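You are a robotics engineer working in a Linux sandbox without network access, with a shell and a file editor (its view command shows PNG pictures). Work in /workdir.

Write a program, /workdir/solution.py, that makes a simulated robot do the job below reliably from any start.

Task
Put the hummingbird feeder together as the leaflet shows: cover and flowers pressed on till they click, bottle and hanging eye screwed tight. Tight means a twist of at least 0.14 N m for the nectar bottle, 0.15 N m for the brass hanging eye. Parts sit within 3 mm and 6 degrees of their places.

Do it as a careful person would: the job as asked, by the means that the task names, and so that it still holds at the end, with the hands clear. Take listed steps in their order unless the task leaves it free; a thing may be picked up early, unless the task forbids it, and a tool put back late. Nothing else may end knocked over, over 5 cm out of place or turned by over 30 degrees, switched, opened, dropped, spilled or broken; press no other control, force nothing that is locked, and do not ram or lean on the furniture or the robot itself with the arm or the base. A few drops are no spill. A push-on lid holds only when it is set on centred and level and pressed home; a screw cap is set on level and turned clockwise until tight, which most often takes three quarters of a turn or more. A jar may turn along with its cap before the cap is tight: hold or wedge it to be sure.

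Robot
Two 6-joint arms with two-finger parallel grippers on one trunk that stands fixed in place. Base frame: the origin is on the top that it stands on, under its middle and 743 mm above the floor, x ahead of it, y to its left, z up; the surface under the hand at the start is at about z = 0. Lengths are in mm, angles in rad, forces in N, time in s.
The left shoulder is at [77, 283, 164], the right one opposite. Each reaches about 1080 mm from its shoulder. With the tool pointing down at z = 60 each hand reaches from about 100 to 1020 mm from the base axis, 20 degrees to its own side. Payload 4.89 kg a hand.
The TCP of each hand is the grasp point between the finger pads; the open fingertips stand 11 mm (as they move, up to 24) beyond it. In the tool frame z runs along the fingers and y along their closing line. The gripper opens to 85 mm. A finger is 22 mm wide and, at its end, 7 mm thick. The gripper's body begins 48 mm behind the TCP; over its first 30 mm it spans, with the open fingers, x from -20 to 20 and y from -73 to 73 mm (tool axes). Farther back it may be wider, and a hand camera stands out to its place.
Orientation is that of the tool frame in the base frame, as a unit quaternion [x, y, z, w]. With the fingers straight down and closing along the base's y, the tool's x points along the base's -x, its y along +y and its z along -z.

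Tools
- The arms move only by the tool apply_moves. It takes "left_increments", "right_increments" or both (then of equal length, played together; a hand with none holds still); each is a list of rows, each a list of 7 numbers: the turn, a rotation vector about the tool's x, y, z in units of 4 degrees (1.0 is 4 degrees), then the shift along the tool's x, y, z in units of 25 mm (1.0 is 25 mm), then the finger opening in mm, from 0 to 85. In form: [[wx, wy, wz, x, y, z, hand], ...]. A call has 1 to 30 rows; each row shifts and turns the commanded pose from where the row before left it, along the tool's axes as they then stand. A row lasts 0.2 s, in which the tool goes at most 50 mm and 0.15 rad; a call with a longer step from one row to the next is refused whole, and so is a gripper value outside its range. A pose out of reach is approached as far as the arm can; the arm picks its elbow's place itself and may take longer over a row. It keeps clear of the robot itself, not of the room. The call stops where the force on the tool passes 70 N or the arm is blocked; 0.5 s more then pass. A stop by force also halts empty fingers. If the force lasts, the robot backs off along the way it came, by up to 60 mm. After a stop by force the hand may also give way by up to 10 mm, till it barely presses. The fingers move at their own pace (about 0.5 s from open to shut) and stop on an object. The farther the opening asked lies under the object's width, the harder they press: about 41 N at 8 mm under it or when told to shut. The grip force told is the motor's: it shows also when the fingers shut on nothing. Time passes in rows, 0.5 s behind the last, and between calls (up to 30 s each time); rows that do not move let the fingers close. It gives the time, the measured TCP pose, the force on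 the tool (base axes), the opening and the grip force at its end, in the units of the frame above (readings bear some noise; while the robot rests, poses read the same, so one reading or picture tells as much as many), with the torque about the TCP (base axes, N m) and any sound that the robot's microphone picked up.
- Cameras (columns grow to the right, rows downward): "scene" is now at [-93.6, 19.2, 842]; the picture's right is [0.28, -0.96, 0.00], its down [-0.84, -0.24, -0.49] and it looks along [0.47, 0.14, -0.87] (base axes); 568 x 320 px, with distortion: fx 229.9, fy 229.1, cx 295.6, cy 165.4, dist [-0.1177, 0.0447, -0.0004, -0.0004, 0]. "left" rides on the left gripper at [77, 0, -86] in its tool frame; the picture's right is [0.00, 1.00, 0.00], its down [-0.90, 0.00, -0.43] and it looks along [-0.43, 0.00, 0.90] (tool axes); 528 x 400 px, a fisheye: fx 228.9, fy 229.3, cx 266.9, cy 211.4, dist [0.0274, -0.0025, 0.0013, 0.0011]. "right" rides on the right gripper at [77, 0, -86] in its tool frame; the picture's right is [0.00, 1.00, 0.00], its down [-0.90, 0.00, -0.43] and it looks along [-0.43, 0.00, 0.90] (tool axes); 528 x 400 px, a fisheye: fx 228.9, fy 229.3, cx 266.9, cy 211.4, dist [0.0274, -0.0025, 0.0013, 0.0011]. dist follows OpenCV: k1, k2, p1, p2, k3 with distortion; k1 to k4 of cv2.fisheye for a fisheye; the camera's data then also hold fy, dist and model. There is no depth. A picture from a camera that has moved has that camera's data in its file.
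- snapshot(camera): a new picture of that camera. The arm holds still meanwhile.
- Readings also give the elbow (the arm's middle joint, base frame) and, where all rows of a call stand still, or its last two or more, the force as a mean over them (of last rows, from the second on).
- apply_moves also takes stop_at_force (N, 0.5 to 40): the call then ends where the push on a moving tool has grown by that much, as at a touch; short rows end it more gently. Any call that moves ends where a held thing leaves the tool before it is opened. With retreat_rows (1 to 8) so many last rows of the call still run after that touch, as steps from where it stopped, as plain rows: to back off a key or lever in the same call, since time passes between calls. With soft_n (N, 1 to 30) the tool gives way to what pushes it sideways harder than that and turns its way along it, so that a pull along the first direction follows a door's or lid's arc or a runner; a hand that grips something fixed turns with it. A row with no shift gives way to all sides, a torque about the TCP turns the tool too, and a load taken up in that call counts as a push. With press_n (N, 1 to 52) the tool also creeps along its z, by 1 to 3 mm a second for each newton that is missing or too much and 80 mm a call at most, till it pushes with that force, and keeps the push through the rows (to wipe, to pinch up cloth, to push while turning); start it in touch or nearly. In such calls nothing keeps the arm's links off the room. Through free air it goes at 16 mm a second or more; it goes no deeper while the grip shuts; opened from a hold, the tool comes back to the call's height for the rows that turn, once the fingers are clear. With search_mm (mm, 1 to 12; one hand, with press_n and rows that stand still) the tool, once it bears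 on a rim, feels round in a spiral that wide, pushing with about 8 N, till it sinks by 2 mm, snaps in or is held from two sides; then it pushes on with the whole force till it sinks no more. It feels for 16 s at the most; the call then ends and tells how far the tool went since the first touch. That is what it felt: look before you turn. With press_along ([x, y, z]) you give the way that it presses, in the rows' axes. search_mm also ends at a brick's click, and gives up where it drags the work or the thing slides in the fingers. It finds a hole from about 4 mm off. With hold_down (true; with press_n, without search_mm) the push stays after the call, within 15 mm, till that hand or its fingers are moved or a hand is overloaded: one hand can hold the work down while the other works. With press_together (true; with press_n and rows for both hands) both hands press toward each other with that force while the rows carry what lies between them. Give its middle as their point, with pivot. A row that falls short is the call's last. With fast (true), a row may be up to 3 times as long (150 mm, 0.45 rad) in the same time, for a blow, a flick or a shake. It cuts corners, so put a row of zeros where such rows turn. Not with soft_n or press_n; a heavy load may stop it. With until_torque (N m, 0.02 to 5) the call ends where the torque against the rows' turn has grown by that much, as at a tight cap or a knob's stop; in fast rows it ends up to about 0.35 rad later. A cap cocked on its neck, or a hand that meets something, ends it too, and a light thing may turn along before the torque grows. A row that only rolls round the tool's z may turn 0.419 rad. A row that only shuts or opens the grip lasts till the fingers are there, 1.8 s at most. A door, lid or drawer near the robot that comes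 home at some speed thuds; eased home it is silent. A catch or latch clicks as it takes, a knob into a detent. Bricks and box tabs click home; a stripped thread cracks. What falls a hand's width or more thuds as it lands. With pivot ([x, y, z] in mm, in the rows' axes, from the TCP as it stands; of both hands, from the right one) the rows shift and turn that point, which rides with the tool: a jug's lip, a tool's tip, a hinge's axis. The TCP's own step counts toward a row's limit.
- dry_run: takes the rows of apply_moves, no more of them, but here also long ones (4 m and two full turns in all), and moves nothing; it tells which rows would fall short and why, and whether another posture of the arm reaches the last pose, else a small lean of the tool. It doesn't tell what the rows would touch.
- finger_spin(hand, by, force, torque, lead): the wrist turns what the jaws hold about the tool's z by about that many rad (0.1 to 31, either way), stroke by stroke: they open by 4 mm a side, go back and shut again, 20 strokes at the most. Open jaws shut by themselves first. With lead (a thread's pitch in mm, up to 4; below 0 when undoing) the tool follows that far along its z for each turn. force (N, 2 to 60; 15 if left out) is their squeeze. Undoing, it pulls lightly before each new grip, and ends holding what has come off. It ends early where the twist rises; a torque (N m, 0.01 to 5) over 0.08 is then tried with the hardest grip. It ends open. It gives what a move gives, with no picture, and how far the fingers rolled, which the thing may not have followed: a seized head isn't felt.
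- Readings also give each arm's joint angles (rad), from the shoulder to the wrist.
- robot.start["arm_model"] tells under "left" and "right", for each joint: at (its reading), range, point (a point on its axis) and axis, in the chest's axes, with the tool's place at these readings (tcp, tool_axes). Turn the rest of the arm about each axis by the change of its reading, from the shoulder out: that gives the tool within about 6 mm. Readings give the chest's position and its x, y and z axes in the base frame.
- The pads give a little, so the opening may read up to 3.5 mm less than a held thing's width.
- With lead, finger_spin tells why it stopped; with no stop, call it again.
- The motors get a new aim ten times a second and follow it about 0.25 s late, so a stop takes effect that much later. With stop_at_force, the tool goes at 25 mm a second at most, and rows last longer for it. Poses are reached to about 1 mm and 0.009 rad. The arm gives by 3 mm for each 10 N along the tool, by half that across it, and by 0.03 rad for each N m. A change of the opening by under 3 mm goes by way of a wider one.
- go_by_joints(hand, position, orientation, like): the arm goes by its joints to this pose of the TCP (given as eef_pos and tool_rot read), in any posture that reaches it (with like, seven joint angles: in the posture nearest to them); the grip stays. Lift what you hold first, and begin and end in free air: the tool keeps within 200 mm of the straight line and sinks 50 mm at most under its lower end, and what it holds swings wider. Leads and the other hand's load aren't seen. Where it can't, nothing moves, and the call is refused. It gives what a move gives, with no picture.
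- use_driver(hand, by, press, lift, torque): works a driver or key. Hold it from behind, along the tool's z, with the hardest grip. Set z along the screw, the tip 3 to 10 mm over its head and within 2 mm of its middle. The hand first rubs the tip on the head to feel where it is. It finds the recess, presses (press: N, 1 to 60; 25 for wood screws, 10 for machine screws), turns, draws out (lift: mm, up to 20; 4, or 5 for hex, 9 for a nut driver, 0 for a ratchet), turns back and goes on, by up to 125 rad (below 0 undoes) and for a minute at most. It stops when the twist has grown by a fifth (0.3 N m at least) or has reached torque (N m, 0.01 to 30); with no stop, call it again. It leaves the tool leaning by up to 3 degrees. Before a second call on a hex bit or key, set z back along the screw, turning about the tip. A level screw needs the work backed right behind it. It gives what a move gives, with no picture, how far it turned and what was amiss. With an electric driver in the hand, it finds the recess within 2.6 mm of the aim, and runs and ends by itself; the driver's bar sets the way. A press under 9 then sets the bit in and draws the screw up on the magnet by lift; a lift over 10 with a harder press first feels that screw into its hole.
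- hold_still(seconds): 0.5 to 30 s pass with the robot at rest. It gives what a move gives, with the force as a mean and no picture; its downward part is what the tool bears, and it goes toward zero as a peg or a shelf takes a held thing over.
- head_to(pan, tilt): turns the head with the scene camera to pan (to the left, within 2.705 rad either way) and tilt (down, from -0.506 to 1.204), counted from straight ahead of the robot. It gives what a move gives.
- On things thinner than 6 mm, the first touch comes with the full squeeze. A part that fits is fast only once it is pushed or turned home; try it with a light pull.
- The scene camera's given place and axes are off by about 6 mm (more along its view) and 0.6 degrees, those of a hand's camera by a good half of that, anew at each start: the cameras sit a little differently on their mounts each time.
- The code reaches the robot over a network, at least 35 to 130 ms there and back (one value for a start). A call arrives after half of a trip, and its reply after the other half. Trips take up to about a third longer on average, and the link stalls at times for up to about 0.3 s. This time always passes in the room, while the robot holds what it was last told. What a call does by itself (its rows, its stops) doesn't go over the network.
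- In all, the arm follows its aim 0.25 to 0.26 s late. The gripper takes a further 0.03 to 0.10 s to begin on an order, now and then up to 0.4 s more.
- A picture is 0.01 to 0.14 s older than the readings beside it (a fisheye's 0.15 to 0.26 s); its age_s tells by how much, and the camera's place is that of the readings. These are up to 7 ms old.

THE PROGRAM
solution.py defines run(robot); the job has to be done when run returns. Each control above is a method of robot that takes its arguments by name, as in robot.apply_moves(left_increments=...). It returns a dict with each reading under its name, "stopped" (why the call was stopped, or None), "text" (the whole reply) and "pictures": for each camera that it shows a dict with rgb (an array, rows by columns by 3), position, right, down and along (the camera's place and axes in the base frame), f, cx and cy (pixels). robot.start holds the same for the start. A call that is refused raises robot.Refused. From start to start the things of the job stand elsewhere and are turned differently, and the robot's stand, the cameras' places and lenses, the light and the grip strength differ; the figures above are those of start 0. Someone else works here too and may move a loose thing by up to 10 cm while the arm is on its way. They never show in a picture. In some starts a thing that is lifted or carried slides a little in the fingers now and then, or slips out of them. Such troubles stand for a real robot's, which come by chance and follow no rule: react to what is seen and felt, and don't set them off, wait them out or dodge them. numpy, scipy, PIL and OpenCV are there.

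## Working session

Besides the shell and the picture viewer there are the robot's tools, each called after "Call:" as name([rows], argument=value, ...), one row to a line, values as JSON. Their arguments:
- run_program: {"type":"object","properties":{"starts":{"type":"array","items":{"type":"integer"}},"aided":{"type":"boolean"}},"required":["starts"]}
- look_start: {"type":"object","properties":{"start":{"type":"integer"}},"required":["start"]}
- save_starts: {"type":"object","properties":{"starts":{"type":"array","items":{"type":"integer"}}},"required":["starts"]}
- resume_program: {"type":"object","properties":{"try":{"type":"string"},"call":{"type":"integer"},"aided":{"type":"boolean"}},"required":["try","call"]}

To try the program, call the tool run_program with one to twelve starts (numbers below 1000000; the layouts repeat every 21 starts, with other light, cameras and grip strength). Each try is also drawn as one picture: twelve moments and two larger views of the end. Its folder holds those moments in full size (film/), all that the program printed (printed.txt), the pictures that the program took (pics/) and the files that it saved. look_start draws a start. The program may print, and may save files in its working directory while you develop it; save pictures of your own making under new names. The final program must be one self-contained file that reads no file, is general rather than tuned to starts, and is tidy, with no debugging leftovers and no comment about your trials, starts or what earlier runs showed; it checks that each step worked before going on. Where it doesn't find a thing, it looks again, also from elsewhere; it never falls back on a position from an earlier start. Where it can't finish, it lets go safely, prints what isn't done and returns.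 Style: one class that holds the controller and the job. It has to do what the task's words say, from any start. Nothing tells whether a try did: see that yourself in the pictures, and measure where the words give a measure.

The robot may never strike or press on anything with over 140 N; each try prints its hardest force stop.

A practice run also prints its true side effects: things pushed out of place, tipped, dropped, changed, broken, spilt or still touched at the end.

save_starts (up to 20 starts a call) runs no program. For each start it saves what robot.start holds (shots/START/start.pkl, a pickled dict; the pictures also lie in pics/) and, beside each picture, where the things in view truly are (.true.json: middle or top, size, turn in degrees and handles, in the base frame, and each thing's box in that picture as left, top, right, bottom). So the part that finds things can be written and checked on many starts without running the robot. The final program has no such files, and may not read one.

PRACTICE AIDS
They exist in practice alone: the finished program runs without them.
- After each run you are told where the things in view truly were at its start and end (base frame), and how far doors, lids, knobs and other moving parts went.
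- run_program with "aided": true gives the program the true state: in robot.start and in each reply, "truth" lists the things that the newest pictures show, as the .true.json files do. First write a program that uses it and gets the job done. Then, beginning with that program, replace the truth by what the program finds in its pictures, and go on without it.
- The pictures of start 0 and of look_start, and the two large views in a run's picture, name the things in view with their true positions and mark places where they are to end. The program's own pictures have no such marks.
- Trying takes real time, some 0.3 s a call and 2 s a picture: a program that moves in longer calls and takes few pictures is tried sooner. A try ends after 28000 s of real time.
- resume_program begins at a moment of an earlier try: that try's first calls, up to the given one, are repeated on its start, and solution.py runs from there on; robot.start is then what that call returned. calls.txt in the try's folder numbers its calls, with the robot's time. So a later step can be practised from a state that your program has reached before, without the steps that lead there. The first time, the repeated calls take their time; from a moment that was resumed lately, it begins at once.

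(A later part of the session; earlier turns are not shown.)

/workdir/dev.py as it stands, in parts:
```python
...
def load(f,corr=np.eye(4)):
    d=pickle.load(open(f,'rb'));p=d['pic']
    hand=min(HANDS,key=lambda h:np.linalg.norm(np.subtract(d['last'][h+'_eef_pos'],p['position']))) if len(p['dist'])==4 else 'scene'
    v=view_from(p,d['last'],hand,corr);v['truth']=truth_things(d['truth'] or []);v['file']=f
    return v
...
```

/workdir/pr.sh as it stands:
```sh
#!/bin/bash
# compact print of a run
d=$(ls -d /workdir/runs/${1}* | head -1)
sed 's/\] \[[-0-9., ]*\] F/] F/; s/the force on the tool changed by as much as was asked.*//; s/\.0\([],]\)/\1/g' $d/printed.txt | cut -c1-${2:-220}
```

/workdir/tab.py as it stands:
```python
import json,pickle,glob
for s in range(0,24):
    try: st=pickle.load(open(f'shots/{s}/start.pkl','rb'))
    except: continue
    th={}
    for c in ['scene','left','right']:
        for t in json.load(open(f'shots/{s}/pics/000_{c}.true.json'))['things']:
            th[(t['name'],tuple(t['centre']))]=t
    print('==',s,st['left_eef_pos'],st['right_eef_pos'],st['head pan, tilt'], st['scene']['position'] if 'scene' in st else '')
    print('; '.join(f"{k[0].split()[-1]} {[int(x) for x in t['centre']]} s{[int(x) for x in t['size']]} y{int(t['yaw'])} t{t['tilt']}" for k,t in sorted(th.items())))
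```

```bash
cd /workdir; python3 tab.py 2>&1 | cut -c1-330; cat t5.py t6.py; cat lib.py | head -150
```

```text
== 0 [591.5, 351.0, 316.0] [551.0, -105.6, 252.2] [0.281, 1.054] 
cup [151, 200, 14] s[48, 48, 28] y-59 t0; eye [452, 306, 23] s[31, 22, 45] y78 t0; roof [276, 480, 18] s[142, 142, 35] y-10 t0; block [305, -115, 10] s[180, 120, 20] y-90 t0; cover [296, 287, 14] s[131, 131, 27] y-81 t0; flower [166, 84, 10] s[28, 27, 21] y171 t0; flower [172, 0, 10] s[28, 27, 21] y2 t0; flower [211, -217, 10] s
== 1 [498.2, 621.3, 309.5] [560.7, -22.0, 331.4] [0.201, 0.984] 
cup [212, 277, 14] s[48, 48, 28] y3 t0; eye [447, 461, 23] s[31, 22, 45] y96 t0; roof [308, 609, 18] s[142, 142, 35] y80 t0; block [297, -69, 10] s[180, 120, 20] y-82 t0; cover [305, 410, 14] s[131, 131, 27] y-47 t0; flower [186, -133, 10] s[28, 27, 21] y70 t0; flower [376, -5, 12] s[28, 27, 21] y78 t86; flower [382, 113, 10] s[
== 2 [401.2, 451.2, 334.6] [474.7, -11.1, 288.4] [0.257, 1.047] 
cup [190, 421, 14] s[48, 48, 28] y-55 t0; eye [444, 291, 23] s[31, 22, 45] y80 t0; roof [367, 554, 18] s[142, 142, 35] y-164 t0; block [305, -65, 10] s[180, 120, 20] y-90 t0; cover [305, 340, 14] s[131, 131, 27] y-90 t0; flower [195, -129, 10] s[28, 27, 21] y12 t0; flower [200, 157, 10] s[28, 27, 21] y-130 t0; flower [267, -180,
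== 3 [530.5, 476.5, 308.2] [557.8, -60.9, 312.4] [0.246, 1.138] 
cup [247, 348, 14] s[48, 48, 28] y-88 t0; eye [389, 242, 23] s[31, 22, 45] y-149 t0; roof [299, 527, 18] s[142, 142, 35] y-56 t0; block [308, -186, 10] s[180, 120, 20] y-113 t0; cover [136, 231, 14] s[131, 131, 27] y-84 t0; flower [148, -35, 10] s[28, 27, 21] y-62 t0; flower [152, 106, 10] s[28, 27, 21] y-40 t0; flower [176, 45,
== 4 [541.2, 148.3, 279.0] [525.4, -334.8, 328.6] [0.422, 1.194] 
cup [317, 315, 14] s[48, 48, 28] y-141 t0; eye [310, 205, 23] s[31, 22, 45] y-93 t0; roof [211, 450, 18] s[142, 142, 35] y171 t0; cover [159, 260, 14] s[131, 131, 27] y-102 t0; flower [78, -208, 10] s[28, 27, 21] y-102 t0; flower [95, -50, 10] s[28, 27, 21] y-170 t0; flower [98, -183, 10] s[28, 27, 21] y-146 t180; flower [124, -
== 5 [244.8, 748.2, 342.2] [547.7, -120.1, 254.7] [0.508, 1.103] 
cup [200, 427, 14] s[48, 48, 28] y-177 t0; eye [149, 345, 23] s[31, 22, 45] y-86 t0; roof [367, 587, 18] s[142, 142, 35] y-83 t0; block [305, -65, 10] s[180, 120, 20] y-90 t0; cover [363, 381, 14] s[131, 131, 27] y28 t0; flower [187, -75, 10] s[28, 27, 21] y-118 t0; flower [226, -149, 10] s[28, 27, 21] y-147 t0; flower [338, -18
== 6 [443.5, 512.1, 299.2] [474.6, 18.4, 308.0] [0.398, 1.086] 
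cup [274, 286, 14] s[48, 48, 28] y-104 t0; eye [191, 183, 23] s[31, 22, 45] y-167 t0; roof [206, 526, 18] s[142, 142, 35] y104 t0; block [305, -115, 10] s[180, 120, 20] y-90 t0; cover [437, 369, 14] s[131, 131, 27] y-166 t0; flower [202, -103, 10] s[28, 27, 21] y71 t0; flower [209, 241, 10] s[28, 27, 21] y-107 t0; flower [399, -
== 7 [519.5, 322.1, 319.0] [591.8, -165.7, 320.7] [0.435, 1.112] 
cup [109, 294, 14] s[48, 48, 28] y174 t0; eye [351, 499, 23] s[31, 22, 45] y60 t0; roof [287, 653, 18] s[142, 142, 35] y-161 t0; block [305, -65, 10] s[180, 120, 20] y-90 t0; cover [327, 356, 14] s[131, 131, 27] y-4 t0; flower [287, -183, 10] s[28, 27, 21] y178 t0; flower [380, -156, 9] s[28, 27, 21] y31 t51; flower [389, -67, 1
== 8 [536.8, 162.6, 307.6] [601.8, -298.8, 291.9] [0.288, 1.126] 
cup [104, 223, 14] s[48, 48, 28] y-161 t0; eye [211, 280, 23] s[31, 22, 45] y-90 t0; roof [285, 527, 18] s[142, 142, 35] y143 t0; block [305, -165, 10] s[180, 120, 20] y-90 t0; cover [387, 240, 14] s[131, 131, 27] y-158 t0; flower [162, -204, 10] s[28, 27, 21] y-109 t0; flower [164, -50, 10] s[28, 27, 21] y-133 t0; flower [175, 
== 9 [537.5, 374.9, 272.3] [556.0, -74.2, 261.7] [0.518, 1.162] 
cup [183, 326, 14] s[48, 48, 28] y-9 t0; eye [181, 211, 23] s[31, 22, 45] y10 t0; roof [282, 643, 18] s[142, 142, 35] y-118 t0; block [305, -65, 10] s[180, 120, 20] y-90 t0; cover [378, 377, 14] s[131, 131, 27] y21 t0; flower [197, 101, 10] s[28, 27, 21] y136 t0; flower [343, -187, 9] s[28, 27, 21] y136 t51; flower [402, -63, 10
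== 10 [523.8, 503.0, 297.4] [559.4, -40.5, 272.6] [0.253, 1.133] 
cup [93, 264, 14] s[48, 48, 28] y38 t0; eye [387, 339, 23] s[31, 22, 45] y-180 t0; roof [342, 637, 18] s[142, 142, 35] y-108 t0; block [333, -104, 10] s[180, 120, 20] y-101 t0; cover [244, 430, 14] s[131, 131, 27] y-172 t0; flower [195, 95, 10] s[28, 27, 21] y39 t0; flower [200, -57, 10] s[28, 27, 21] y-150 t0; flower [203, 28, 
== 11 [599.6, 486.0, 346.9] [548.3, -119.0, 344.5] [0.326, 1.087] 
cup [170, 373, 14] s[48, 48, 28] y123 t0; eye [103, 226, 23] s[31, 22, 45] y138 t0; roof [380, 577, 18] s[142, 142, 35] y56 t0; block [417, -127, 10] s[180, 120, 20] y-110 t0; cover [345, 317, 14] s[131, 131, 27] y-101 t0; flower [172, -50, 10] s[28, 27, 21] y-90 t0; flower [222, -172, 10] s[28, 27, 21] y166 t0; flower [352, -91
== 12 [438.3, 448.1, 248.9] [474.5, -14.2, 288.6] [0.723, 1.166] 
cup [431, 563, 14] s[48, 48, 28] y116 t0; eye [509, 181, 23] s[31, 22, 45] y84 t0; roof [259, 588, 18] s[142, 142, 35] y156 t0; block [305, -65, 10] s[180, 120, 20] y-90 t0; cover [301, 333, 14] s[131, 131, 27] y-103 t0; flower [204, -93, 10] s[28, 27, 21] y168 t0; flower [204, -31, 10] s[28, 27, 21] y92 t0; flower [293, -192, 1
== 13 [265.3, 737.1, 303.3] [553.3, -92.9, 310.1] [0.44, 1.052] 
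cup [176, 377, 14] s[48, 48, 28] y50 t0; eye [323, 497, 23] s[31, 22, 45] y111 t0; roof [352, 649, 18] s[142, 142, 35] y-150 t0; block [305, -65, 10] s[180, 120, 20] y-90 t0; cover [337, 372, 14] s[131, 131, 27] y115 t0; flower [175, 109, 10] s[28, 27, 21] y-22 t0; flower [213, -198, 10] s[28, 27, 21] y163 t0; flower [271, -208,
== 14 [501.6, 599.6, 301.3] [386.0, 44.0, 347.9] [-0.284, 1.201] 
cup [96, -238, 14] s[48, 48, 28] y167 t0; eye [117, 21, 23] s[31, 22, 45] y53 t0; roof [-108, -119, 18] s[142, 142, 35] y-65 t0; block [396, 262, 10] s[180, 120, 20] y45 t0; cover [153, -80, 14] s[131, 131, 27] y-43 t0; flower [182, 250, 10] s[28, 27, 21] y-121 t0; flower [321, 361, 10] s[28, 27, 21] y-142 t0; flower [332, 4, 10
== 15 [529.4, 328.5, 274.9] [652.1, -237.8, 277.5] [-0.29, 1.159] 
cup [233, -179, 14] s[48, 48, 28] y33 t0; eye [107, -11, 23] s[31, 22, 45] y148 t0; roof [-163, -289, 18] s[142, 142, 35] y141 t0; block [407, 189, 10] s[180, 120, 20] y44 t0; cover [78, -121, 14] s[131, 131, 27] y45 t0; flower [298, 274, 10] s[28, 27, 21] y75 t0; flower [318, 206, 10] s[28, 27, 21] y98 t0; flower [361, 252, 10]
== 16 [454.1, 388.4, 301.4] [474.7, -3.1, 341.1] [0.328, 1.098] 
cup [473, 290, 14] s[48, 48, 28] y101 t0; eye [126, 260, 23] s[31, 22, 45] y-140 t0; roof [242, 495, 18] s[142, 142, 35] y87 t0; block [335, -59, 10] s[180, 120, 20] y-96 t0; cover [305, 340, 14] s[131, 131, 27] y-90 t0; flower [170, -74, 10] s[28, 27, 21] y26 t0; flower [258, -159, 12] s[28, 27, 21] y134 t86; flower [434, 110, 
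== 17 [563.5, 388.3, 310.2] [612.1, -124.9, 282.8] [0.684, 1.138] 
cup [122, 187, 14] s[48, 48, 28] y113 t0; eye [329, 480, 23] s[31, 22, 45] y-139 t0; roof [210, 519, 18] s[142, 142, 35] y4 t0; block [305, -65, 10] s[180, 120, 20] y-90 t0; cover [305, 341, 14] s[131, 131, 27] y84 t0; flower [202, -183, 10] s[28, 27, 21] y-62 t0; flower [205, -63, 10] s[28, 27, 21] y-54 t0; flower [323, -192, 1
== 18 [618.6, 426.4, 309.3] [553.3, -92.3, 314.7] [-0.471, 1.197] 
cup [292, -239, 14] s[48, 48, 28] y-138 t0; eye [97, 138, 23] s[31, 22, 45] y-139 t0; roof [-82, -186, 18] s[142, 142, 35] y-23 t0; block [396, 204, 10] s[180, 120, 20] y46 t0; cover [95, -106, 14] s[131, 131, 27] y43 t0; flower [273, 235, 10] s[28, 27, 21] y158 t0; flower [385, 304, 10] s[28, 27, 21] y35 t0; flower [400, 65, 10
== 19 [603.1, 526.5, 254.0] [561.3, -2.2, 313.7] [0.658, 1.105] 
cup [160, 346, 14] s[48, 48, 28] y-108 t0; eye [444, 446, 23] s[31, 22, 45] y-30 t0; roof [266, 649, 18] s[142, 142, 35] y-145 t0; block [305, -65, 10] s[180, 120, 20] y-90 t0; cover [302, 395, 14] s[131, 131, 27] y100 t0; flower [191, 145, 10] s[28, 27, 21] y-157 t0; flower [253, -214, 10] s[28, 27, 21] y-2 t0; flower [403, 22,
== 20 [464.4, 451.0, 260.5] [558.0, -58.6, 323.9] [0.325, 1.11] 
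cup [389, 306, 14] s[48, 48, 28] y-155 t0; eye [483, 305, 23] s[31, 22, 45] y-36 t0; roof [279, 582, 18] s[142, 142, 35] y-77 t0; block [305, -65, 10] s[180, 120, 20] y-90 t0; cover [113, 261, 14] s[131, 131, 27] y87 t0; flower [164, -46, 10] s[28, 27, 21] y-107 t0; flower [173, 96, 10] s[28, 27, 21] y-49 t0; flower [426, -56, 1
== 21 [532.7, 315.4, 254.2] [545.5, -131.7, 333.9] [0.403, 1.108] 
cup [151, 200, 14] s[48, 48, 28] y-59 t0; eye [452, 306, 23] s[31, 22, 45] y78 t0; roof [276, 480, 18] s[142, 142, 35] y-10 t0; block [305, -115, 10] s[180, 120, 20] y-90 t0; cover [296, 288, 14] s[131, 131, 27] y-81 t0; flower [166, 84, 10] s[28, 27, 21] y171 t0; flower [172, 0, 10] s[28, 27, 21] y2 t0; flower [211, -217, 10] s
== 22 [337.9, 762.6, 273.3] [560.6, -9.3, 247.3] [0.552, 1.038] 
cup [212, 277, 14] s[48, 48, 28] y3 t0; eye [447, 461, 23] s[31, 22, 45] y96 t0; roof [308, 609, 18] s[142, 142, 35] y80 t0; block [297, -69, 10] s[180, 120, 20] y-82 t0; cover [306, 410, 14] s[131, 131, 27] y-47 t0; flower [186, -133, 10] s[28, 27, 21] y70 t0; flower [376, -5, 12] s[28, 27, 21] y78 t86; flower [382, 113, 10] s[
== 23 [486.2, 448.5, 272.1] [474.6, -2.0, 337.1] [0.447, 1.093] 
cup [190, 421, 14] s[48, 48, 28] y-55 t0; eye [444, 291, 23] s[31, 22, 45] y80 t0; roof [367, 554, 18] s[142, 142, 35] y-164 t0; block [305, -65, 10] s[180, 120, 20] y-90 t0; cover [305, 340, 14] s[131, 131, 27] y-90 t0; flower [195, -129, 10] s[28, 27, 21] y12 t0; flower [200, 157, 10] s[28, 27, 21] y-130 t0; flower [267, -180,
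exec(open('/workdir/dev.py').read())
T=[SimpleNamespace(name=i,**t) for i,t in enumerate(start_views(0)[1])]
for hand in HANDS:
    V=[v for v in (load(f) for f in sorted(glob.glob('runs/005_start0/*.pkl'))) if v['hand']==hand and 'cup' not in v['file']]
    P0=V[0]['pose'].copy();t0=time.time()
    G=[([t],frame(t.pose[:3,3]),[1,1,0,0,0,.02]) for t in T if t.kind in('dish','cover','roof','cup','bottle')]
    a=fit_edges(V,G,T,[4,4,4,.007,.007,.007],(7,5,3,2,1.5,1.5));C=inverse(P0)@V[0]['pose']
    print(hand,len(V),a,C[:3,3],np.degrees(turn_vector(C[:3,:3])),time.time()-t0,[g[0][0].pose[:2,3]-g[0][0].centre[:2] for g in G])
    for v in V:globals().setdefault('ALL',{})[os.path.basename(v['file'])[:2]]=v
def crop(n,k,half=75,sc=3):
    v=ALL[n];t=min((t for t in T if t.kind==k),key=lambda t:np.linalg.norm(project(v,t.centre)-v['centre']))
    im=draw(v,[(k,t.pose)],sc=sc);c=(project(v,t.centre)*sc).astype(int);h=225
    return im[max(c[1]-h,0):c[1]+h,max(c[0]-h,0):c[0]+h]
grid([crop('02','cover',sc=2),crop('11','dish',sc=2),crop('07','roof',sc=2),crop('17','bottle',sc=2),crop('04','eye',sc=6),crop('12','flower',sc=6),crop('14','flower',sc=6),crop('10','cup',sc=6)],4)
exec(open('/workdir/dev.py').read())
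SETS=[]
def prep(V,T):
    for hand in HANDS:
        W=[v for v in V if v['hand']==hand]
        if len(W)<4:continue
        TT=[SimpleNamespace(name=i,**t) for i,t in enumerate(T)]
        G=[([t],frame(t.pose[:3,3]),[.3,.3,0,0,0,.01]) for t in TT if t.kind in('cover','roof','bottle')+tuple(sys.argv[1:])]
        a=fit_edges(W,G,TT,[4,4,4,.007,.007,.007],(7,5,3,2,1.5,1.5))
        SETS.append((W,TT))
prep([load(f) for f in sorted(glob.glob('runs/005_start0/*.pkl'))],start_views(0)[1])
for d in sorted(glob.glob('runs/021_*'))+sorted(glob.glob('runs/020_*')):
    prep([load(f) for f in sorted(glob.glob(d+'/*t.pkl'))],truth_things(pickle.load(open(d+'/all.pk','rb'))))
pickle.dump(SETS,open('v/sets.pk','wb'))
import numpy as np, cv2, pickle, json, time
from scipy.spatial.transform import Rotation as Rot
U_ROT=np.radians(4.0); U_MM=25.0
def unit(v):
    v=np.asarray(v,float); return v/np.linalg.norm(v)
def rz(a): return Rot.from_rotvec([0,0,a]).as_matrix()
DOWN=np.diag([-1.,1,-1])
def down(yaw=0,pitch=0):
    # yaw: direction in which the camera looks; pitch: fingers lean that way
    return rz(yaw)@Rot.from_rotvec([0,-pitch,0]).as_matrix()@DOWN
class Base:
    def __init__(s,robot):
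        s.r=robot; s.last=robot.start
        s.grip={h:min(85.,s.last[h+'_opening']) for h in('left','right')}
        s.n=0
    def pose(s,h):
        return np.array(s.last[h+'_eef_pos'],float),Rot.from_quat(s.last[h+'_tool_rot']).as_matrix()
    def rows(s,p0,R0,p1,R1,g,mm=45.,rad=0.14):
        w=Rot.from_matrix(R0.T@R1).as_rotvec()
        n=int(max(1,np.ceil(np.linalg.norm(p1-p0)/mm),np.ceil(np.linalg.norm(w)/rad)))
        out=[];R=R0
        for i in range(n):
            d=R.T@(p1-p0)/n
            out.append([*(w/n/U_ROT),*(d/U_MM),g]); R=R@Rot.from_rotvec(w/n).as_matrix()
        return [[float(x) for x in r] for r in out]
    def play(s,h,rows,**kw):
        for i in range(0,len(rows),30):
            s.last=s.r.apply_moves(**{h+'_increments':rows[i:i+30]},**kw)
            if s.last['stopped']: break
        return s.last
    def go(s,h,p,R=None,g=None,mm=45.,rad=0.14,**kw):
        p0,R0=s.pose(h)
        if R is None:R=R0
        if g is not None:s.grip[h]=g
        p=np.array(p,float)
        r=s.play(h,s.rows(p0,R0,p,R,s.grip[h],mm,rad),**kw)
        p1,R1=s.pose(h)
        print('go',h,np.round(p,1),'err',np.round(p1-p,1),np.round(Rot.from_matrix(R1@R.T).as_rotvec(),4),'F',r[h+'_wrist_force'],r[h+'_ft_torque'],'open',r[h+'_opening'],r[h+'_grip_force'],'t',r['t'])
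        return r
    def snap(s,c,name=None):
        r=s.r.snapshot(camera=c)
        p=r['pictures'][c]
        s.n+=1
        pickle.dump({'pic':p,'last':{k:v for k,v in s.last.items() if k!='pictures'},'truth':r.get('truth')},open(f'{s.n:02d}_{name or c}.pkl','wb'))
        return p
CAM_P=np.array([77.,0,-86]); CAM_A=unit([-0.4305,0,0.9026])
def view_pose(target,dist,yaw,elev):
    # elev: angle of the line of sight from straight down
    R=down(yaw,elev-0.445)
    c=np.array(target,float)-dist*(R@CAM_A)
    return c-R@CAM_P,R
class B2(Base):
    def fine(s,h,p,R=None,tol=0.4,n=4):
        p=np.array(p,float)
        if R is None:R=s.pose(h)[1]
        for i in range(n+1):
            p0,R0=s.pose(h)
            if i and np.linalg.norm(p-p0)<tol:break
            s.play(h,s.rows(p0,R0,p,R,s.grip[h]))
        print('fine',h,np.round(p,1),i,np.round(s.pose(h)[0]-p,1))
    def hand(s,h,g):
        s.grip[h]=g
        s.play(h,[[0,0,0,0,0,0,float(g)]]);s.rep(h,'hand')
    def rep(s,h,tag=''):
        r=s.last
        extra=[l for l in r['text'].split('\n') if not l.startswith(('left_','right_','chest','head pan','t:','left joints','right joints'))]
        print(tag,h,'t',r['t'],r[h+'_eef_pos'],r[h+'_tool_rot'],'F',r[h+'_wrist_force'],r[h+'_ft_torque'],'open',r[h+'_opening'],r[h+'_grip_force'],[e[:260] for e in extra])
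    def truth(s,name=''):
        r=s.r.snapshot(camera='scene')
        print('TRUTH',[(t['name'].split()[-1],t['centre'],t['yaw'],t['tilt'],t['foot_top_z']) for t in r['truth'] if name in t['name']])
    def view(s,h,name,t,d,yaw,el):
        p,R=view_pose(t,d,yaw,el); s.go(h,p,R); s.last=s.r.hold_still(seconds=0.5); s.snap(h,name)
class B3(B2):
    def __init__(s,robot):
        super().__init__(robot); s.aim={};s.P={}
        for h in('left','right'): s.reset(h)
    def real(s,h): return Base.pose(s,h)
    def reset(s,h):
        s.aim[h]=s.real(h); s.P[h]=np.diag([.3]*3+[9e-6]*3)
    def pose(s,h): return s.aim[h]
    def play(s,h,rows,**kw):
        for i in range(0,len(rows),30):
            part=rows[i:i+30]
            s.last=s.r.apply_moves(**{h+'_increments':part},**kw)
            p,R=s.aim[h];p0=p
            for r in part:
                p=p+R@np.array(r[3:6])*25; R=R@Rot.from_rotvec(np.array(r[:3])*U_ROT).as_matrix()
            d=p-p0;F=np.eye(6);F[:3,3:]=-np.cross(np.eye(3),d).T*-1*-1
            F[:3,3:]=np.array([[0,d[2],-d[1]],[-d[2],0,d[0]],[d[1],-d[0],0]])
            P=F@s.P[h]@F.T+np.diag([.002+(.001*np.linalg.norm(d))**2]*3+[1e-7]*3)
            z=R[:,2]
            if s.last['stopped']:
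                if np.linalg.norm(d)>0: P[:3,:3]+=np.outer(d,d)*100
                P[3:,3:]+=np.outer(z,z)*100*any(r[2] for r in part)
            if 'press_n' in kw: P[:3,:3]+=np.outer(z,z)*1e4+np.eye(3)*('search_mm' in kw)*100
            q,Q=s.real(h)
            y=np.r_[q-p,Rot.from_matrix(Q@R.T).as_rotvec()]
            K=P@np.linalg.inv(P+np.diag([.3]*3+[6e-6]*3));x=K@y
            s.y=y
            s.aim[h]=(p+x[:3],Rot.from_rotvec(x[3:]).as_matrix()@R);s.P[h]=P-K@P
            if s.last['stopped']: break
        return s.last
    def go(s,h,p,R=None,g=None,mm=45.,rad=0.14,**kw):
        p0,R0=s.pose(h)
        if R is None:R=R0
        if g is not None:s.grip[h]=g
        p=np.array(p,float)
        r=s.play(h,s.rows(p0,R0,p,R,s.grip[h],mm,rad),**kw)
        p1,R1=s.real(h)
        print('go',h,np.round(p,1),'err',np.round(p1-p,1),np.round(Rot.from_matrix(R1@R.T).as_rotvec(),4))
        return r
    def where(s,name):
        r=s.r.snapshot(camera='scene')
        return [t for t in r['truth'] if name in t['name']][0]
class B4(B2):
    def go(s,h,p,R=None,g=None,mm=45.,rad=0.14,**kw):
        p0,R0=s.pose(h)
        if R is None:R=R0
        if g is not None:s.grip[h]=g
        return s.play(h,s.rows(p0,R0,np.array(p,float),R,s.grip[h],mm,rad),**kw)
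    def where(s,name):
        r=s.r.snapshot(camera='scene')
        return [t for t in r['truth'] if name in t['name']][0]
    def tr(s,*names):
        r=s.r.snapshot(camera='scene')
        print('   T',[(t['name'].split()[-1],t['centre'],t['yaw'],t['tilt'],t['foot_top_z']) for n in names for t in r['truth'] if n in t['name']])
    def rep(s,h,tag=''):
        r=s.last
        extra=[l[:140] for l in r['text'].split('\n') if not l.startswith(('left_','right_','chest','head pan','t:','left joints','right joints'))]
        print(tag,r[h+'_eef_pos'],'j',r[h+'_joint angles'][6],'F',r[h+'_wrist_force'],r[h+'_ft_torque'],'o',r[h+'_opening'],r[h+'_grip_force'],extra)
    def tap(s,h,xy,R,z0,zin,offs,name):
        for off in offs:
            s.fine(h,[*(xy+np.array(off)),z0],R,n=2)
            s.play(h,[[0,0,0,0,0,0.04,s.grip[h]]]*int(z0-zin+4),stop_at_force=2.5); s.rep(h,'touch');s.tr(name)
            if s.pose(h)[0][2]<zin+2:return True
            s.go(h,s.pose(h)[0]+[0,0,3])
```

View /workdir/start0/pics/000_scene.png

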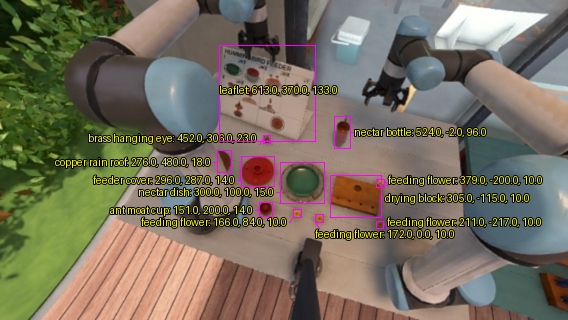

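```bash
cd /workdir; cat > t9.py <<'E'
exec(open('/workdir/dev.py').read())
for s in range(21):
    th={}
    for ss in (s,s+21):
      for c in ['scene','left','right']:
        for t in json.load(open(f'/workdir/shots/{ss}/pics/000_{c}.true.json'))['things']: th[(t['name'],tuple(np.round(np.array(t['centre'][:2])/12)))]=t
    o=f'{s}:'
    for k in ['dish','bottle','leaflet','flower']:
        L=[];
        for t in th.values():
            if t['name'].endswith(k) and all(np.hypot(t['centre'][0]-l['centre'][0],t['centre'][1]-l['centre'][1])>9 for l in L):L.append(t)
        o+=' '+k[:2]+''.join(f"({t['centre'][0]:.0f},{t['centre'][1]:.0f}"+(f" y{t['yaw']:.0f}" if k=='leaflet' else f" t{t['tilt']:.0f}" if t['tilt'] else '')+')' for t in L)
    print(o)
E
python3 t9.py; cat e14.py e15.py
```

```text
0: di(300,100) bo(524,-1) le(613,370 y-98) fl(166,84)(379,-200)(211,-217)(172,0)
1: di(218,139) bo(459,-40) le(633,449 y-108) fl(445,243)(186,-133)(382,113)(376,-5 t86)
2: di(359,152) bo(497,-6) le(629,366 y-105) fl(200,157)(402,-126)(195,-129)(267,-180)
3: di(330,32) bo(221,-193) le(611,308 y-97) fl(372,163)(176,45)(152,106)(148,-35)
4: di(238,35) bo(410,-139) le(504,352 y-86) fl(124,-293)(98,-183 t180)(95,-50)(78,-208)
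5: di(267,157) bo(330,-65) le(621,471 y-92) fl(411,-116)(187,-75)(338,-182)(226,-149)
6: di(364,110) bo(156,108) le(669,291 y-81) fl(209,241)(202,-103)(419,-78)(399,-138)
7: di(306,135) bo(186,-37) le(564,377 y-77) fl(287,-183)(389,-67 t86)(380,-156 t51)(425,9)
8: di(318,42) bo(420,-218) le(634,317 y-86) fl(162,-204)(164,-50)(175,-127)(388,-133)
9: di(325,149) bo(122,-124) le(625,382 y-93) fl(456,205)(402,-63)(343,-187 t51)(197,101)
10: di(334,184) bo(363,-217) le(603,437 y-89) fl(195,95)(203,28)(452,48)(200,-57)
11: di(280,91) bo(500,-128) le(629,403 y-97) fl(448,66)(222,-172)(352,-91)(172,-50)
12: di(225,140) bo(373,87) le(642,438 y-84) fl(204,-31)(293,-192)(425,-60)(204,-93)
13: di(331,151) bo(165,-52) le fl(213,-198)(175,109)(271,-208)(409,-119)
14: di(253,121) bo(463,81) le fl(321,361)(494,334)(182,250)(332,4)
15: di(260,30) bo(422,-68) le fl(525,138)(318,206)(361,252)(298,274)
16: di(271,154) bo(456,-64) le(657,361 y-86) fl(434,163)(258,-159 t86)(434,110)(170,-74)
17: di(302,158) bo(454,169) le(587,459 y-96) fl(323,-192)(420,-23)(202,-183)(205,-63)
18: di(239,29) bo(584,211) le fl(385,304)(503,103)(273,235)(400,65)
OFFS=[(0,0),(1.2,0),(-1.2,0),(0,1.2),(0,-1.2),(1.5,1.5),(-1.5,1.5),(1.5,-1.5),(-1.5,-1.5)]
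def run(robot):
    b=B4(robot);h='right'
    b.go('left',[380,450,300],down(0))
    B=[524,-2];C=np.array(b.where('cover')['centre'][:2]);print(C)
    b.go(h,[400,-50,300],down(1.5));b.go(h,[*B,280],down(3.1),g=50)
    b.go(h,[*B,215]); b.fine(h,[*B,160],down(3.1),n=1);b.fine(h,[*B,156],down(3.1),n=3); b.hand(h,0)
    b.go(h,[*B,260]); b.go(h,[*C,260],down(3.7)); b.go(h,[*C,220],down(3.7))
    b.tap(h,C,down(3.7),209,197,OFFS,'bottle')
    for stroke in range(3):
        for i in range(7):
            b.play(h,[[0,0,2.0,0,0,0,0]]*5,press_n=4,until_torque=0.2,**({'soft_n':1} if stroke==1 else {})); b.rep(h,'turn');b.tr('bottle','cover','dish')
            if b.last['stopped']:break
        if b.last['stopped']:break
        b.hand(h,36);b.rep(h,'open');b.tr('bottle','cover','dish')
        b.play(h,[[0,0,-5,0,0,0,36]]*14);b.hand(h,0);b.rep(h,'shut')
    b.last=robot.hold_still(seconds=1);b.rep(h,'still')
    for f in (4,8,12):
        b.play(h,[[0,0,0,0,0,0,0]]*8,press_n=f)
        for i in range(4):
            b.play(h,[[0,0,.3,0,0,0,0]]*3,press_n=f); b.rep(h,'more %d'%f);b.tr('bottle','cover','dish')
SG={'left':-1,'right':1}
OFFS=[(0,0),(1.2,0),(-1.2,0),(0,1.2),(0,-1.2),(1.5,1.5),(-1.5,1.5),(1.5,-1.5),(-1.5,-1.5)]
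def screw(b,h,name,wide,want):
    for stroke in range(5):
        while SG[h]*b.last[h+'_joint angles'][6]<2.1:
            b.play(h,[[0,0,2.0,0,0,0,0]]*5,press_n=4,until_torque=0.08)
            if name!='bottle':b.rep(h,'turn');b.tr(name,'dish')
            if b.last['stopped']:break
        if b.last['stopped']:
            for i in range(12):
                b.play(h,[[0,0,.5,0,0,0,0]]*2+[[0,0,0,0,0,0,0]]*4,press_n=5);b.rep(h,'tight');b.tr(name,'cover','dish')
                if b.last[h+'_ft_torque'][2]>want:break
            b.hand(h,wide);b.tr(name,'cover','dish');return
        b.hand(h,wide);n=int((SG[h]*b.last[h+'_joint angles'][6]+2.8)/np.radians(20))
        if name=='eye':n=9
        b.play(h,[[0,0,-5,0,0,0,wide]]*n);b.hand(h,0)
def run(robot):
    b=B4(robot);h='right'
    b.go('left',[380,450,300],down(0))
    B=[524,-2];C=np.array(b.where('cover')['centre'][:2]);print(C)
    b.go(h,[400,-50,300],down(1.5));b.go(h,[*B,280],down(3.1),g=50)
    for k in range(3):
        B=b.where('bottle')['centre'][:2]
        b.go(h,[*B,215],g=50); b.fine(h,[*B,160],down(3.1),n=1);b.fine(h,[*B,156],down(3.1),n=3); b.hand(h,0)
        b.go(h,[*B,175],mm=10);b.rep(h,'lift');b.go(h,[*B,230],mm=20);b.rep(h,'lift')
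        if b.last[h+'_opening']>20:break
    b.go(h,[*C,230],down(3.7),mm=25); b.go(h,[*C,220],down(3.7))
    b.tap(h,C,down(3.7),209,197,OFFS,'bottle')
    screw(b,h,'bottle',36,0.2)
    b.go(h,b.pose(h)[0]+[0,0,90]);b.go(h,[400,-150,320])
    b.go(h,[400,-150,320],down(0.5));b.view(h,'bottle',[*C,170],200,1.2,1.2)
    h='left'
    for name,p,z,g,z0,zin in [('roof',[276,480],54,50,266,250),('cup',[151,200],40,70,269,258)]:
        C=np.array(b.where('bottle')['centre'][:2])
        b.go(h,[*p,300],down(0),g=g);b.go(h,[*p,100]);b.fine(h,[*p,z+8],down(0),n=1);b.fine(h,[*p,z],down(0));b.hand(h,0);b.rep(h,'got')
        b.go(h,[*p,300]);b.go(h,[*C,300],down(0));b.fine(h,[*C,285],down(0));b.snap(h,name+'_held');b.snap('right',name+'_side');b.tr(name,'bottle')
        b.tap(h,C,down(0),z0,zin,OFFS,name);b.snap('right',name+'_in')
        b.play(h,[[0,0,0,0,0,0.06,0]]*30,stop_at_force=3);b.rep(h,'down');b.tr(name,'bottle')
        b.hand(h,g);b.go(h,[*C,300]);b.tr(name,'bottle','cover','dish');b.snap('right',name+'_on');b.snap(h,name+'_on')
    p=[452,306];name='eye';C=np.array(b.where('bottle')['centre'][:2]);R=down(np.radians(78))
    b.go(h,[*p,300],R,g=40);b.go(h,[*p,100]);b.fine(h,[*p,50],R,n=1);b.fine(h,[*p,42],R);b.hand(h,0);b.rep(h,'got')
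    b.go(h,[*p,300]);R=down(2.0);b.go(h,[*C,300],R);b.fine(h,[*C,280],R);b.snap(h,name+'_held');b.snap('right',name+'_side');b.tr(name,'bottle')
    b.tap(h,C,R,272,263.5,OFFS,name);b.snap('right',name+'_in')
    screw(b,h,'eye',40,0.2)
    b.go(h,[*C,330]);b.snap('right',name+'_on');b.snap(h,name+'_on')Traceback (most recent call last):
  File "/workdir/t9.py", line 6, in <module>
    for t in json.load(open(f'/workdir/shots/{ss}/pics/000_{c}.true.json'))['things']: th[(t['name'],tuple(np.round(np.array(t['centre'][:2])/12)))]=t
                       ~~~~^^^^^^^^^^^^^^^^^^^^^^^^^^^^^^^^^^^^^^^^^^^^^^^
FileNotFoundError: [Errno 2] No such file or directory: '/workdir/shots/40/pics/000_scene.true.json'
```

```bash
cd /workdir; ./pr.sh 019 200 | tail -60; python3 - <<'E'
import json
t=json.load(open('/workdir/shots/7/pics/000_scene.true.json'))
print(t.keys()); print(t['things'][:3])
E
```

```text
turn [298.8, 103.1, 264.7] j 1.88 F [0.4, -0.9, 2.4] [0.02, 0.01, 0.03] o 5.9 39.9 []
   T [('eye', [299, 102, 246], 74, 0, [223, 268]), ('dish', [299, 101, 15], -177, 0, [0, 30])]
turn [298.9, 103.1, 264.6] j 1.18 F [0.9, -2.2, 3.8] [-0.06, -0.01, 0.02] o 5.9 39.6 []
   T [('eye', [298, 103, 246], 34, 0, [223, 268]), ('dish', [299, 101, 15], -177, 0, [0, 30])]
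turn [299.3, 102.8, 264.5] j 0.482 F [0.3, -1.9, 3.1] [0.04, 0.02, 0.02] o 5.9 39.3 []
   T [('eye', [299, 102, 246], -5, 0, [223, 268]), ('dish', [299, 101, 15], -177, 0, [0, 30])]
turn [299, 102.9, 264.4] j -0.218 F [-0.3, -0.5, 3.5] [0.06, 0.05, 0.01] o 5.9 39.1 []
   T [('eye', [299, 103, 245], -46, 0, [223, 268]), ('dish', [299, 101, 15], -177, 0, [0, 30])]
turn [298.7, 102.3, 264] j -0.916 F [-0.5, -0.9, 4.1] [0.09, 0.01, 0.02] o 5.9 39.4 []
   T [('eye', [299, 103, 245], -86, 0, [223, 268]), ('dish', [299, 101, 15], -177, 0, [0, 30])]
turn [298.9, 102.5, 263.8] j -1.614 F [0.4, -0.6, 2.5] [0.09, 0.02, 0.04] o 5.9 39.0 []
   T [('eye', [299, 103, 245], -126, 0, [222, 268]), ('dish', [299, 101, 15], -177, 0, [0, 30])]
turn [298.7, 102.6, 263.5] j -2.307 F [-0.4, -1.6, 3] [0.04, 0.03, 0] o 5.9 40.1 []
   T [('eye', [299, 103, 245], -165, 0, [222, 267]), ('dish', [299, 101, 15], -177, 0, [0, 30])]
hand [298.8, 102.3, 262.7] j -2.309 F [-0.9, 0.4, 0.2] [0.01, -0.01, 0.02] o 40.0 0.1 []
hand [299.6, 102.4, 262.4] j 0.834 F [-0.8, 0.4, 0] [0.04, 0, 0.01] o 5.9 40.2 []
turn [299.6, 102.4, 262.3] j 0.136 F [-0.9, 0.7, 3.2] [0.02, 0.06, 0.01] o 5.9 40.2 []
   T [('eye', [299, 103, 245], 155, 0, [222, 267]), ('dish', [299, 101, 15], -177, 0, [0, 30])]
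turn [299.6, 102.4, 262.2] j -0.567 F [0.3, 0.6, 3.1] [0.02, 0.01, -0.01] o 5.9 39.8 []
   T [('eye', [299, 103, 245], 114, 0, [222, 267]), ('dish', [299, 101, 15], -177, 0, [0, 30])]
turn [299.6, 102.4, 262.1] j -1.264 F [-0.9, -0.9, 2.9] [0, 0.03, -0.01] o 5.9 39.5 []
   T [('eye', [300, 103, 245], 74, 0, [222, 267]), ('dish', [299, 101, 15], -177, 0, [0, 30])]
turn [299.6, 102.4, 261.9] j -1.96 F [-1.1, 0.1, 3.4] [0.07, 0.05, 0.03] o 5.9 39.9 []
   T [('eye', [300, 103, 244], 35, 0, [222, 267]), ('dish', [299, 101, 15], -177, 0, [0, 30])]
turn [299.5, 102.5, 261.8] j -2.66 F [-0.5, 0.4, 3.5] [0.02, 0.01, 0.06] o 5.9 40.0 []
   T [('eye', [300, 102, 244], -5, 0, [222, 267]), ('dish', [299, 101, 15], -177, 0, [0, 30])]
hand [299.3, 102.5, 260.5] j -2.66 F [-0.2, -0.3, 1] [0.01, -0.02, 0] o 40.2 0.0 []
hand [299.6, 102.6, 262] j 0.485 F [-1.2, 0.2, 4.1] [0.06, -0.02, -0.01] o 6.2 39.9 []
turn [299.4, 103.1, 262] j -0.22 F [-0.1, -1.6, 3.6] [-0.02, -0.01, 0] o 6.2 40.0 []
   T [('eye', [300, 103, 244], -46, 0, [222, 267]), ('dish', [299, 101, 15], -177, 0, [0, 30])]
turn [299.4, 102.6, 261.7] j -0.913 F [-0.9, -0.3, 5.3] [0.08, 0.04, -0.01] o 6.2 39.9 []
   T [('eye', [299, 102, 244], -85, 0, [221, 267]), ('dish', [299, 101, 15], -177, 0, [0, 30])]
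turn [299.3, 102.6, 261.6] j -1.613 F [0.1, -0.6, 3.6] [0.08, -0.02, 0] o 6.2 39.3 []
   T [('eye', [299, 102, 244], -125, 0, [221, 267]), ('dish', [299, 101, 15], -177, 0, [0, 30])]
turn [299.2, 102.7, 261.5] j -2.311 F [-0.4, -0.5, 3.9] [0.05, 0.01, 0.02] o 6.2 40.1 []
   T [('eye', [299, 103, 244], -165, 0, [221, 266]), ('dish', [299, 101, 15], -177, 0, [0, 30])]
hand [299, 103, 259.8] j -2.311 F [-0.1, 0.2, 0.7] [0, 0, 0] o 40.4 0.1 []
hand [299.9, 102.7, 261.3] j 0.836 F [-1, -1.2, 3.7] [0.03, 0, -0.01] o 5.8 40.2 []
turn [299.8, 102.8, 261.3] j 0.133 F [-0.2, -1.9, 3.6] [0.01, -0.01, 0.04] o 5.8 40.0 []
   T [('eye', [299, 103, 244], 155, 0, [221, 266]), ('dish', [299, 101, 15], -177, 0, [0, 30])]
turn [299.6, 102.3, 261] j -0.564 F [-1.2, -0.6, 3.4] [0.06, -0.01, 0.05] o 5.8 39.8 []
   T [('eye', [299, 103, 244], 115, 0, [221, 266]), ('dish', [299, 102, 15], -177, 0, [0, 30])]
turn [299.7, 102.4, 260.9] j -1.267 F [-0.1, -0.8, 2.7] [0.04, -0.02, 0.03] o 5.8 39.9 []
   T [('eye', [300, 103, 244], 74, 0, [221, 266]), ('dish', [299, 102, 15], -177, 0, [0, 30])]
turn [299.8, 102.5, 260.8] j -1.962 F [-2.4, -0.6, 3.5] [0.01, 0.13, 0.05] o 5.8 39.5 []
   T [('eye', [301, 103, 244], 35, 0, [221, 266]), ('dish', [299, 102, 15], -177, 0, [0, 30])]
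turn [299.4, 102.8, 260.6] j -2.656 F [-0.8, 0.1, 4.7] [0.17, 0.31, 0.04] o 5.8 39.6 []
   T [('eye', [300, 103, 243], -5, 0, [221, 266]), ('dish', [299, 102, 15], -177, 0, [0, 30])]
hand [299.9, 103.2, 259.3] j -2.66 F [-0.8, -1.2, -0.4] [0.05, -0.02, 0.02] o 40.0 0.1 []
hand [299.7, 102.1, 260.8] j 0.489 F [-0.5, 1.3, 6] [0.03, 0.01, 0.01] o 5.8 39.4 []
turn [299.8, 102.2, 260.7] j -0.215 F [-0.7, 0.4, 2.7] [0.04, 0, 0.02] o 5.8 40.1 []
   T [('eye', [300, 102, 243], -45, 0, [221, 266]), ('dish', [299, 102, 15], -177, 0, [0, 30])]
turn [300, 102.3, 260.6] j -0.913 F [0, 0.8, 3.2] [0.03, 0.02, 0] o 5.8 39.8 []
   T [('eye', [300, 102, 243], -85, 0, [221, 266]), ('dish', [299, 102, 15], -177, 0, [0, 30])]
turn [300.1, 102.2, 260.5] j -1.616 F [0.9, 0.8, 3.3] [-0.01, 0.03, 0.01] o 5.8 40.5 []
   T [('eye', [300, 102, 243], -126, 0, [220, 266]), ('dish', [299, 102, 15], -177, 0, [0, 30])]
turn [300.1, 102, 260.4] j -2.313 F [-0.5, 0.5, 4] [-0.05, 0.25, 0] o 5.8 40.0 []
   T [('eye', [300, 102, 243], -166, 0, [220, 265]), ('dish', [299, 102, 15], -177, 0, [0, 30])]
hand [300.2, 102.1, 259] j -2.307 F [-0.2, -0.5, 0.1] [0, 0.01, -0.02] o 40.0 0.1 []
hand [299.7, 101.2, 259.9] j 0.834 F [-0.6, -0.2, -0.3] [0.07, 0, -0.02] o 6.1 39.9 []
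dict_keys(['time_s', 'things'])
[{'name': 'nectar dish', 'centre': [306.0, 135.0, 15.0], 'size': [181.0, 180.0, 30.0], 'yaw': -90.0, 'tilt': 0, 'foot_top_z': [0.0, 30.0], 'box': [289, 139, 344, 189]}, {'name': 'copper rain roof', 'centre': [287.0, 653.0, 18.0], 'size': [142.0, 142.0, 35.0], 'yaw': -161.0, 'tilt': 0, 'foot_top_z': [0.0, 35.0]}, {'name': 'ant moat cup', 'centre': [109.0, 294.0, 14.0], 'size': [48.0, 48.0, 28.0], 'yaw': 174.0, 'tilt': 0, 'foot_top_z': [0.0, 28.0]}]
```

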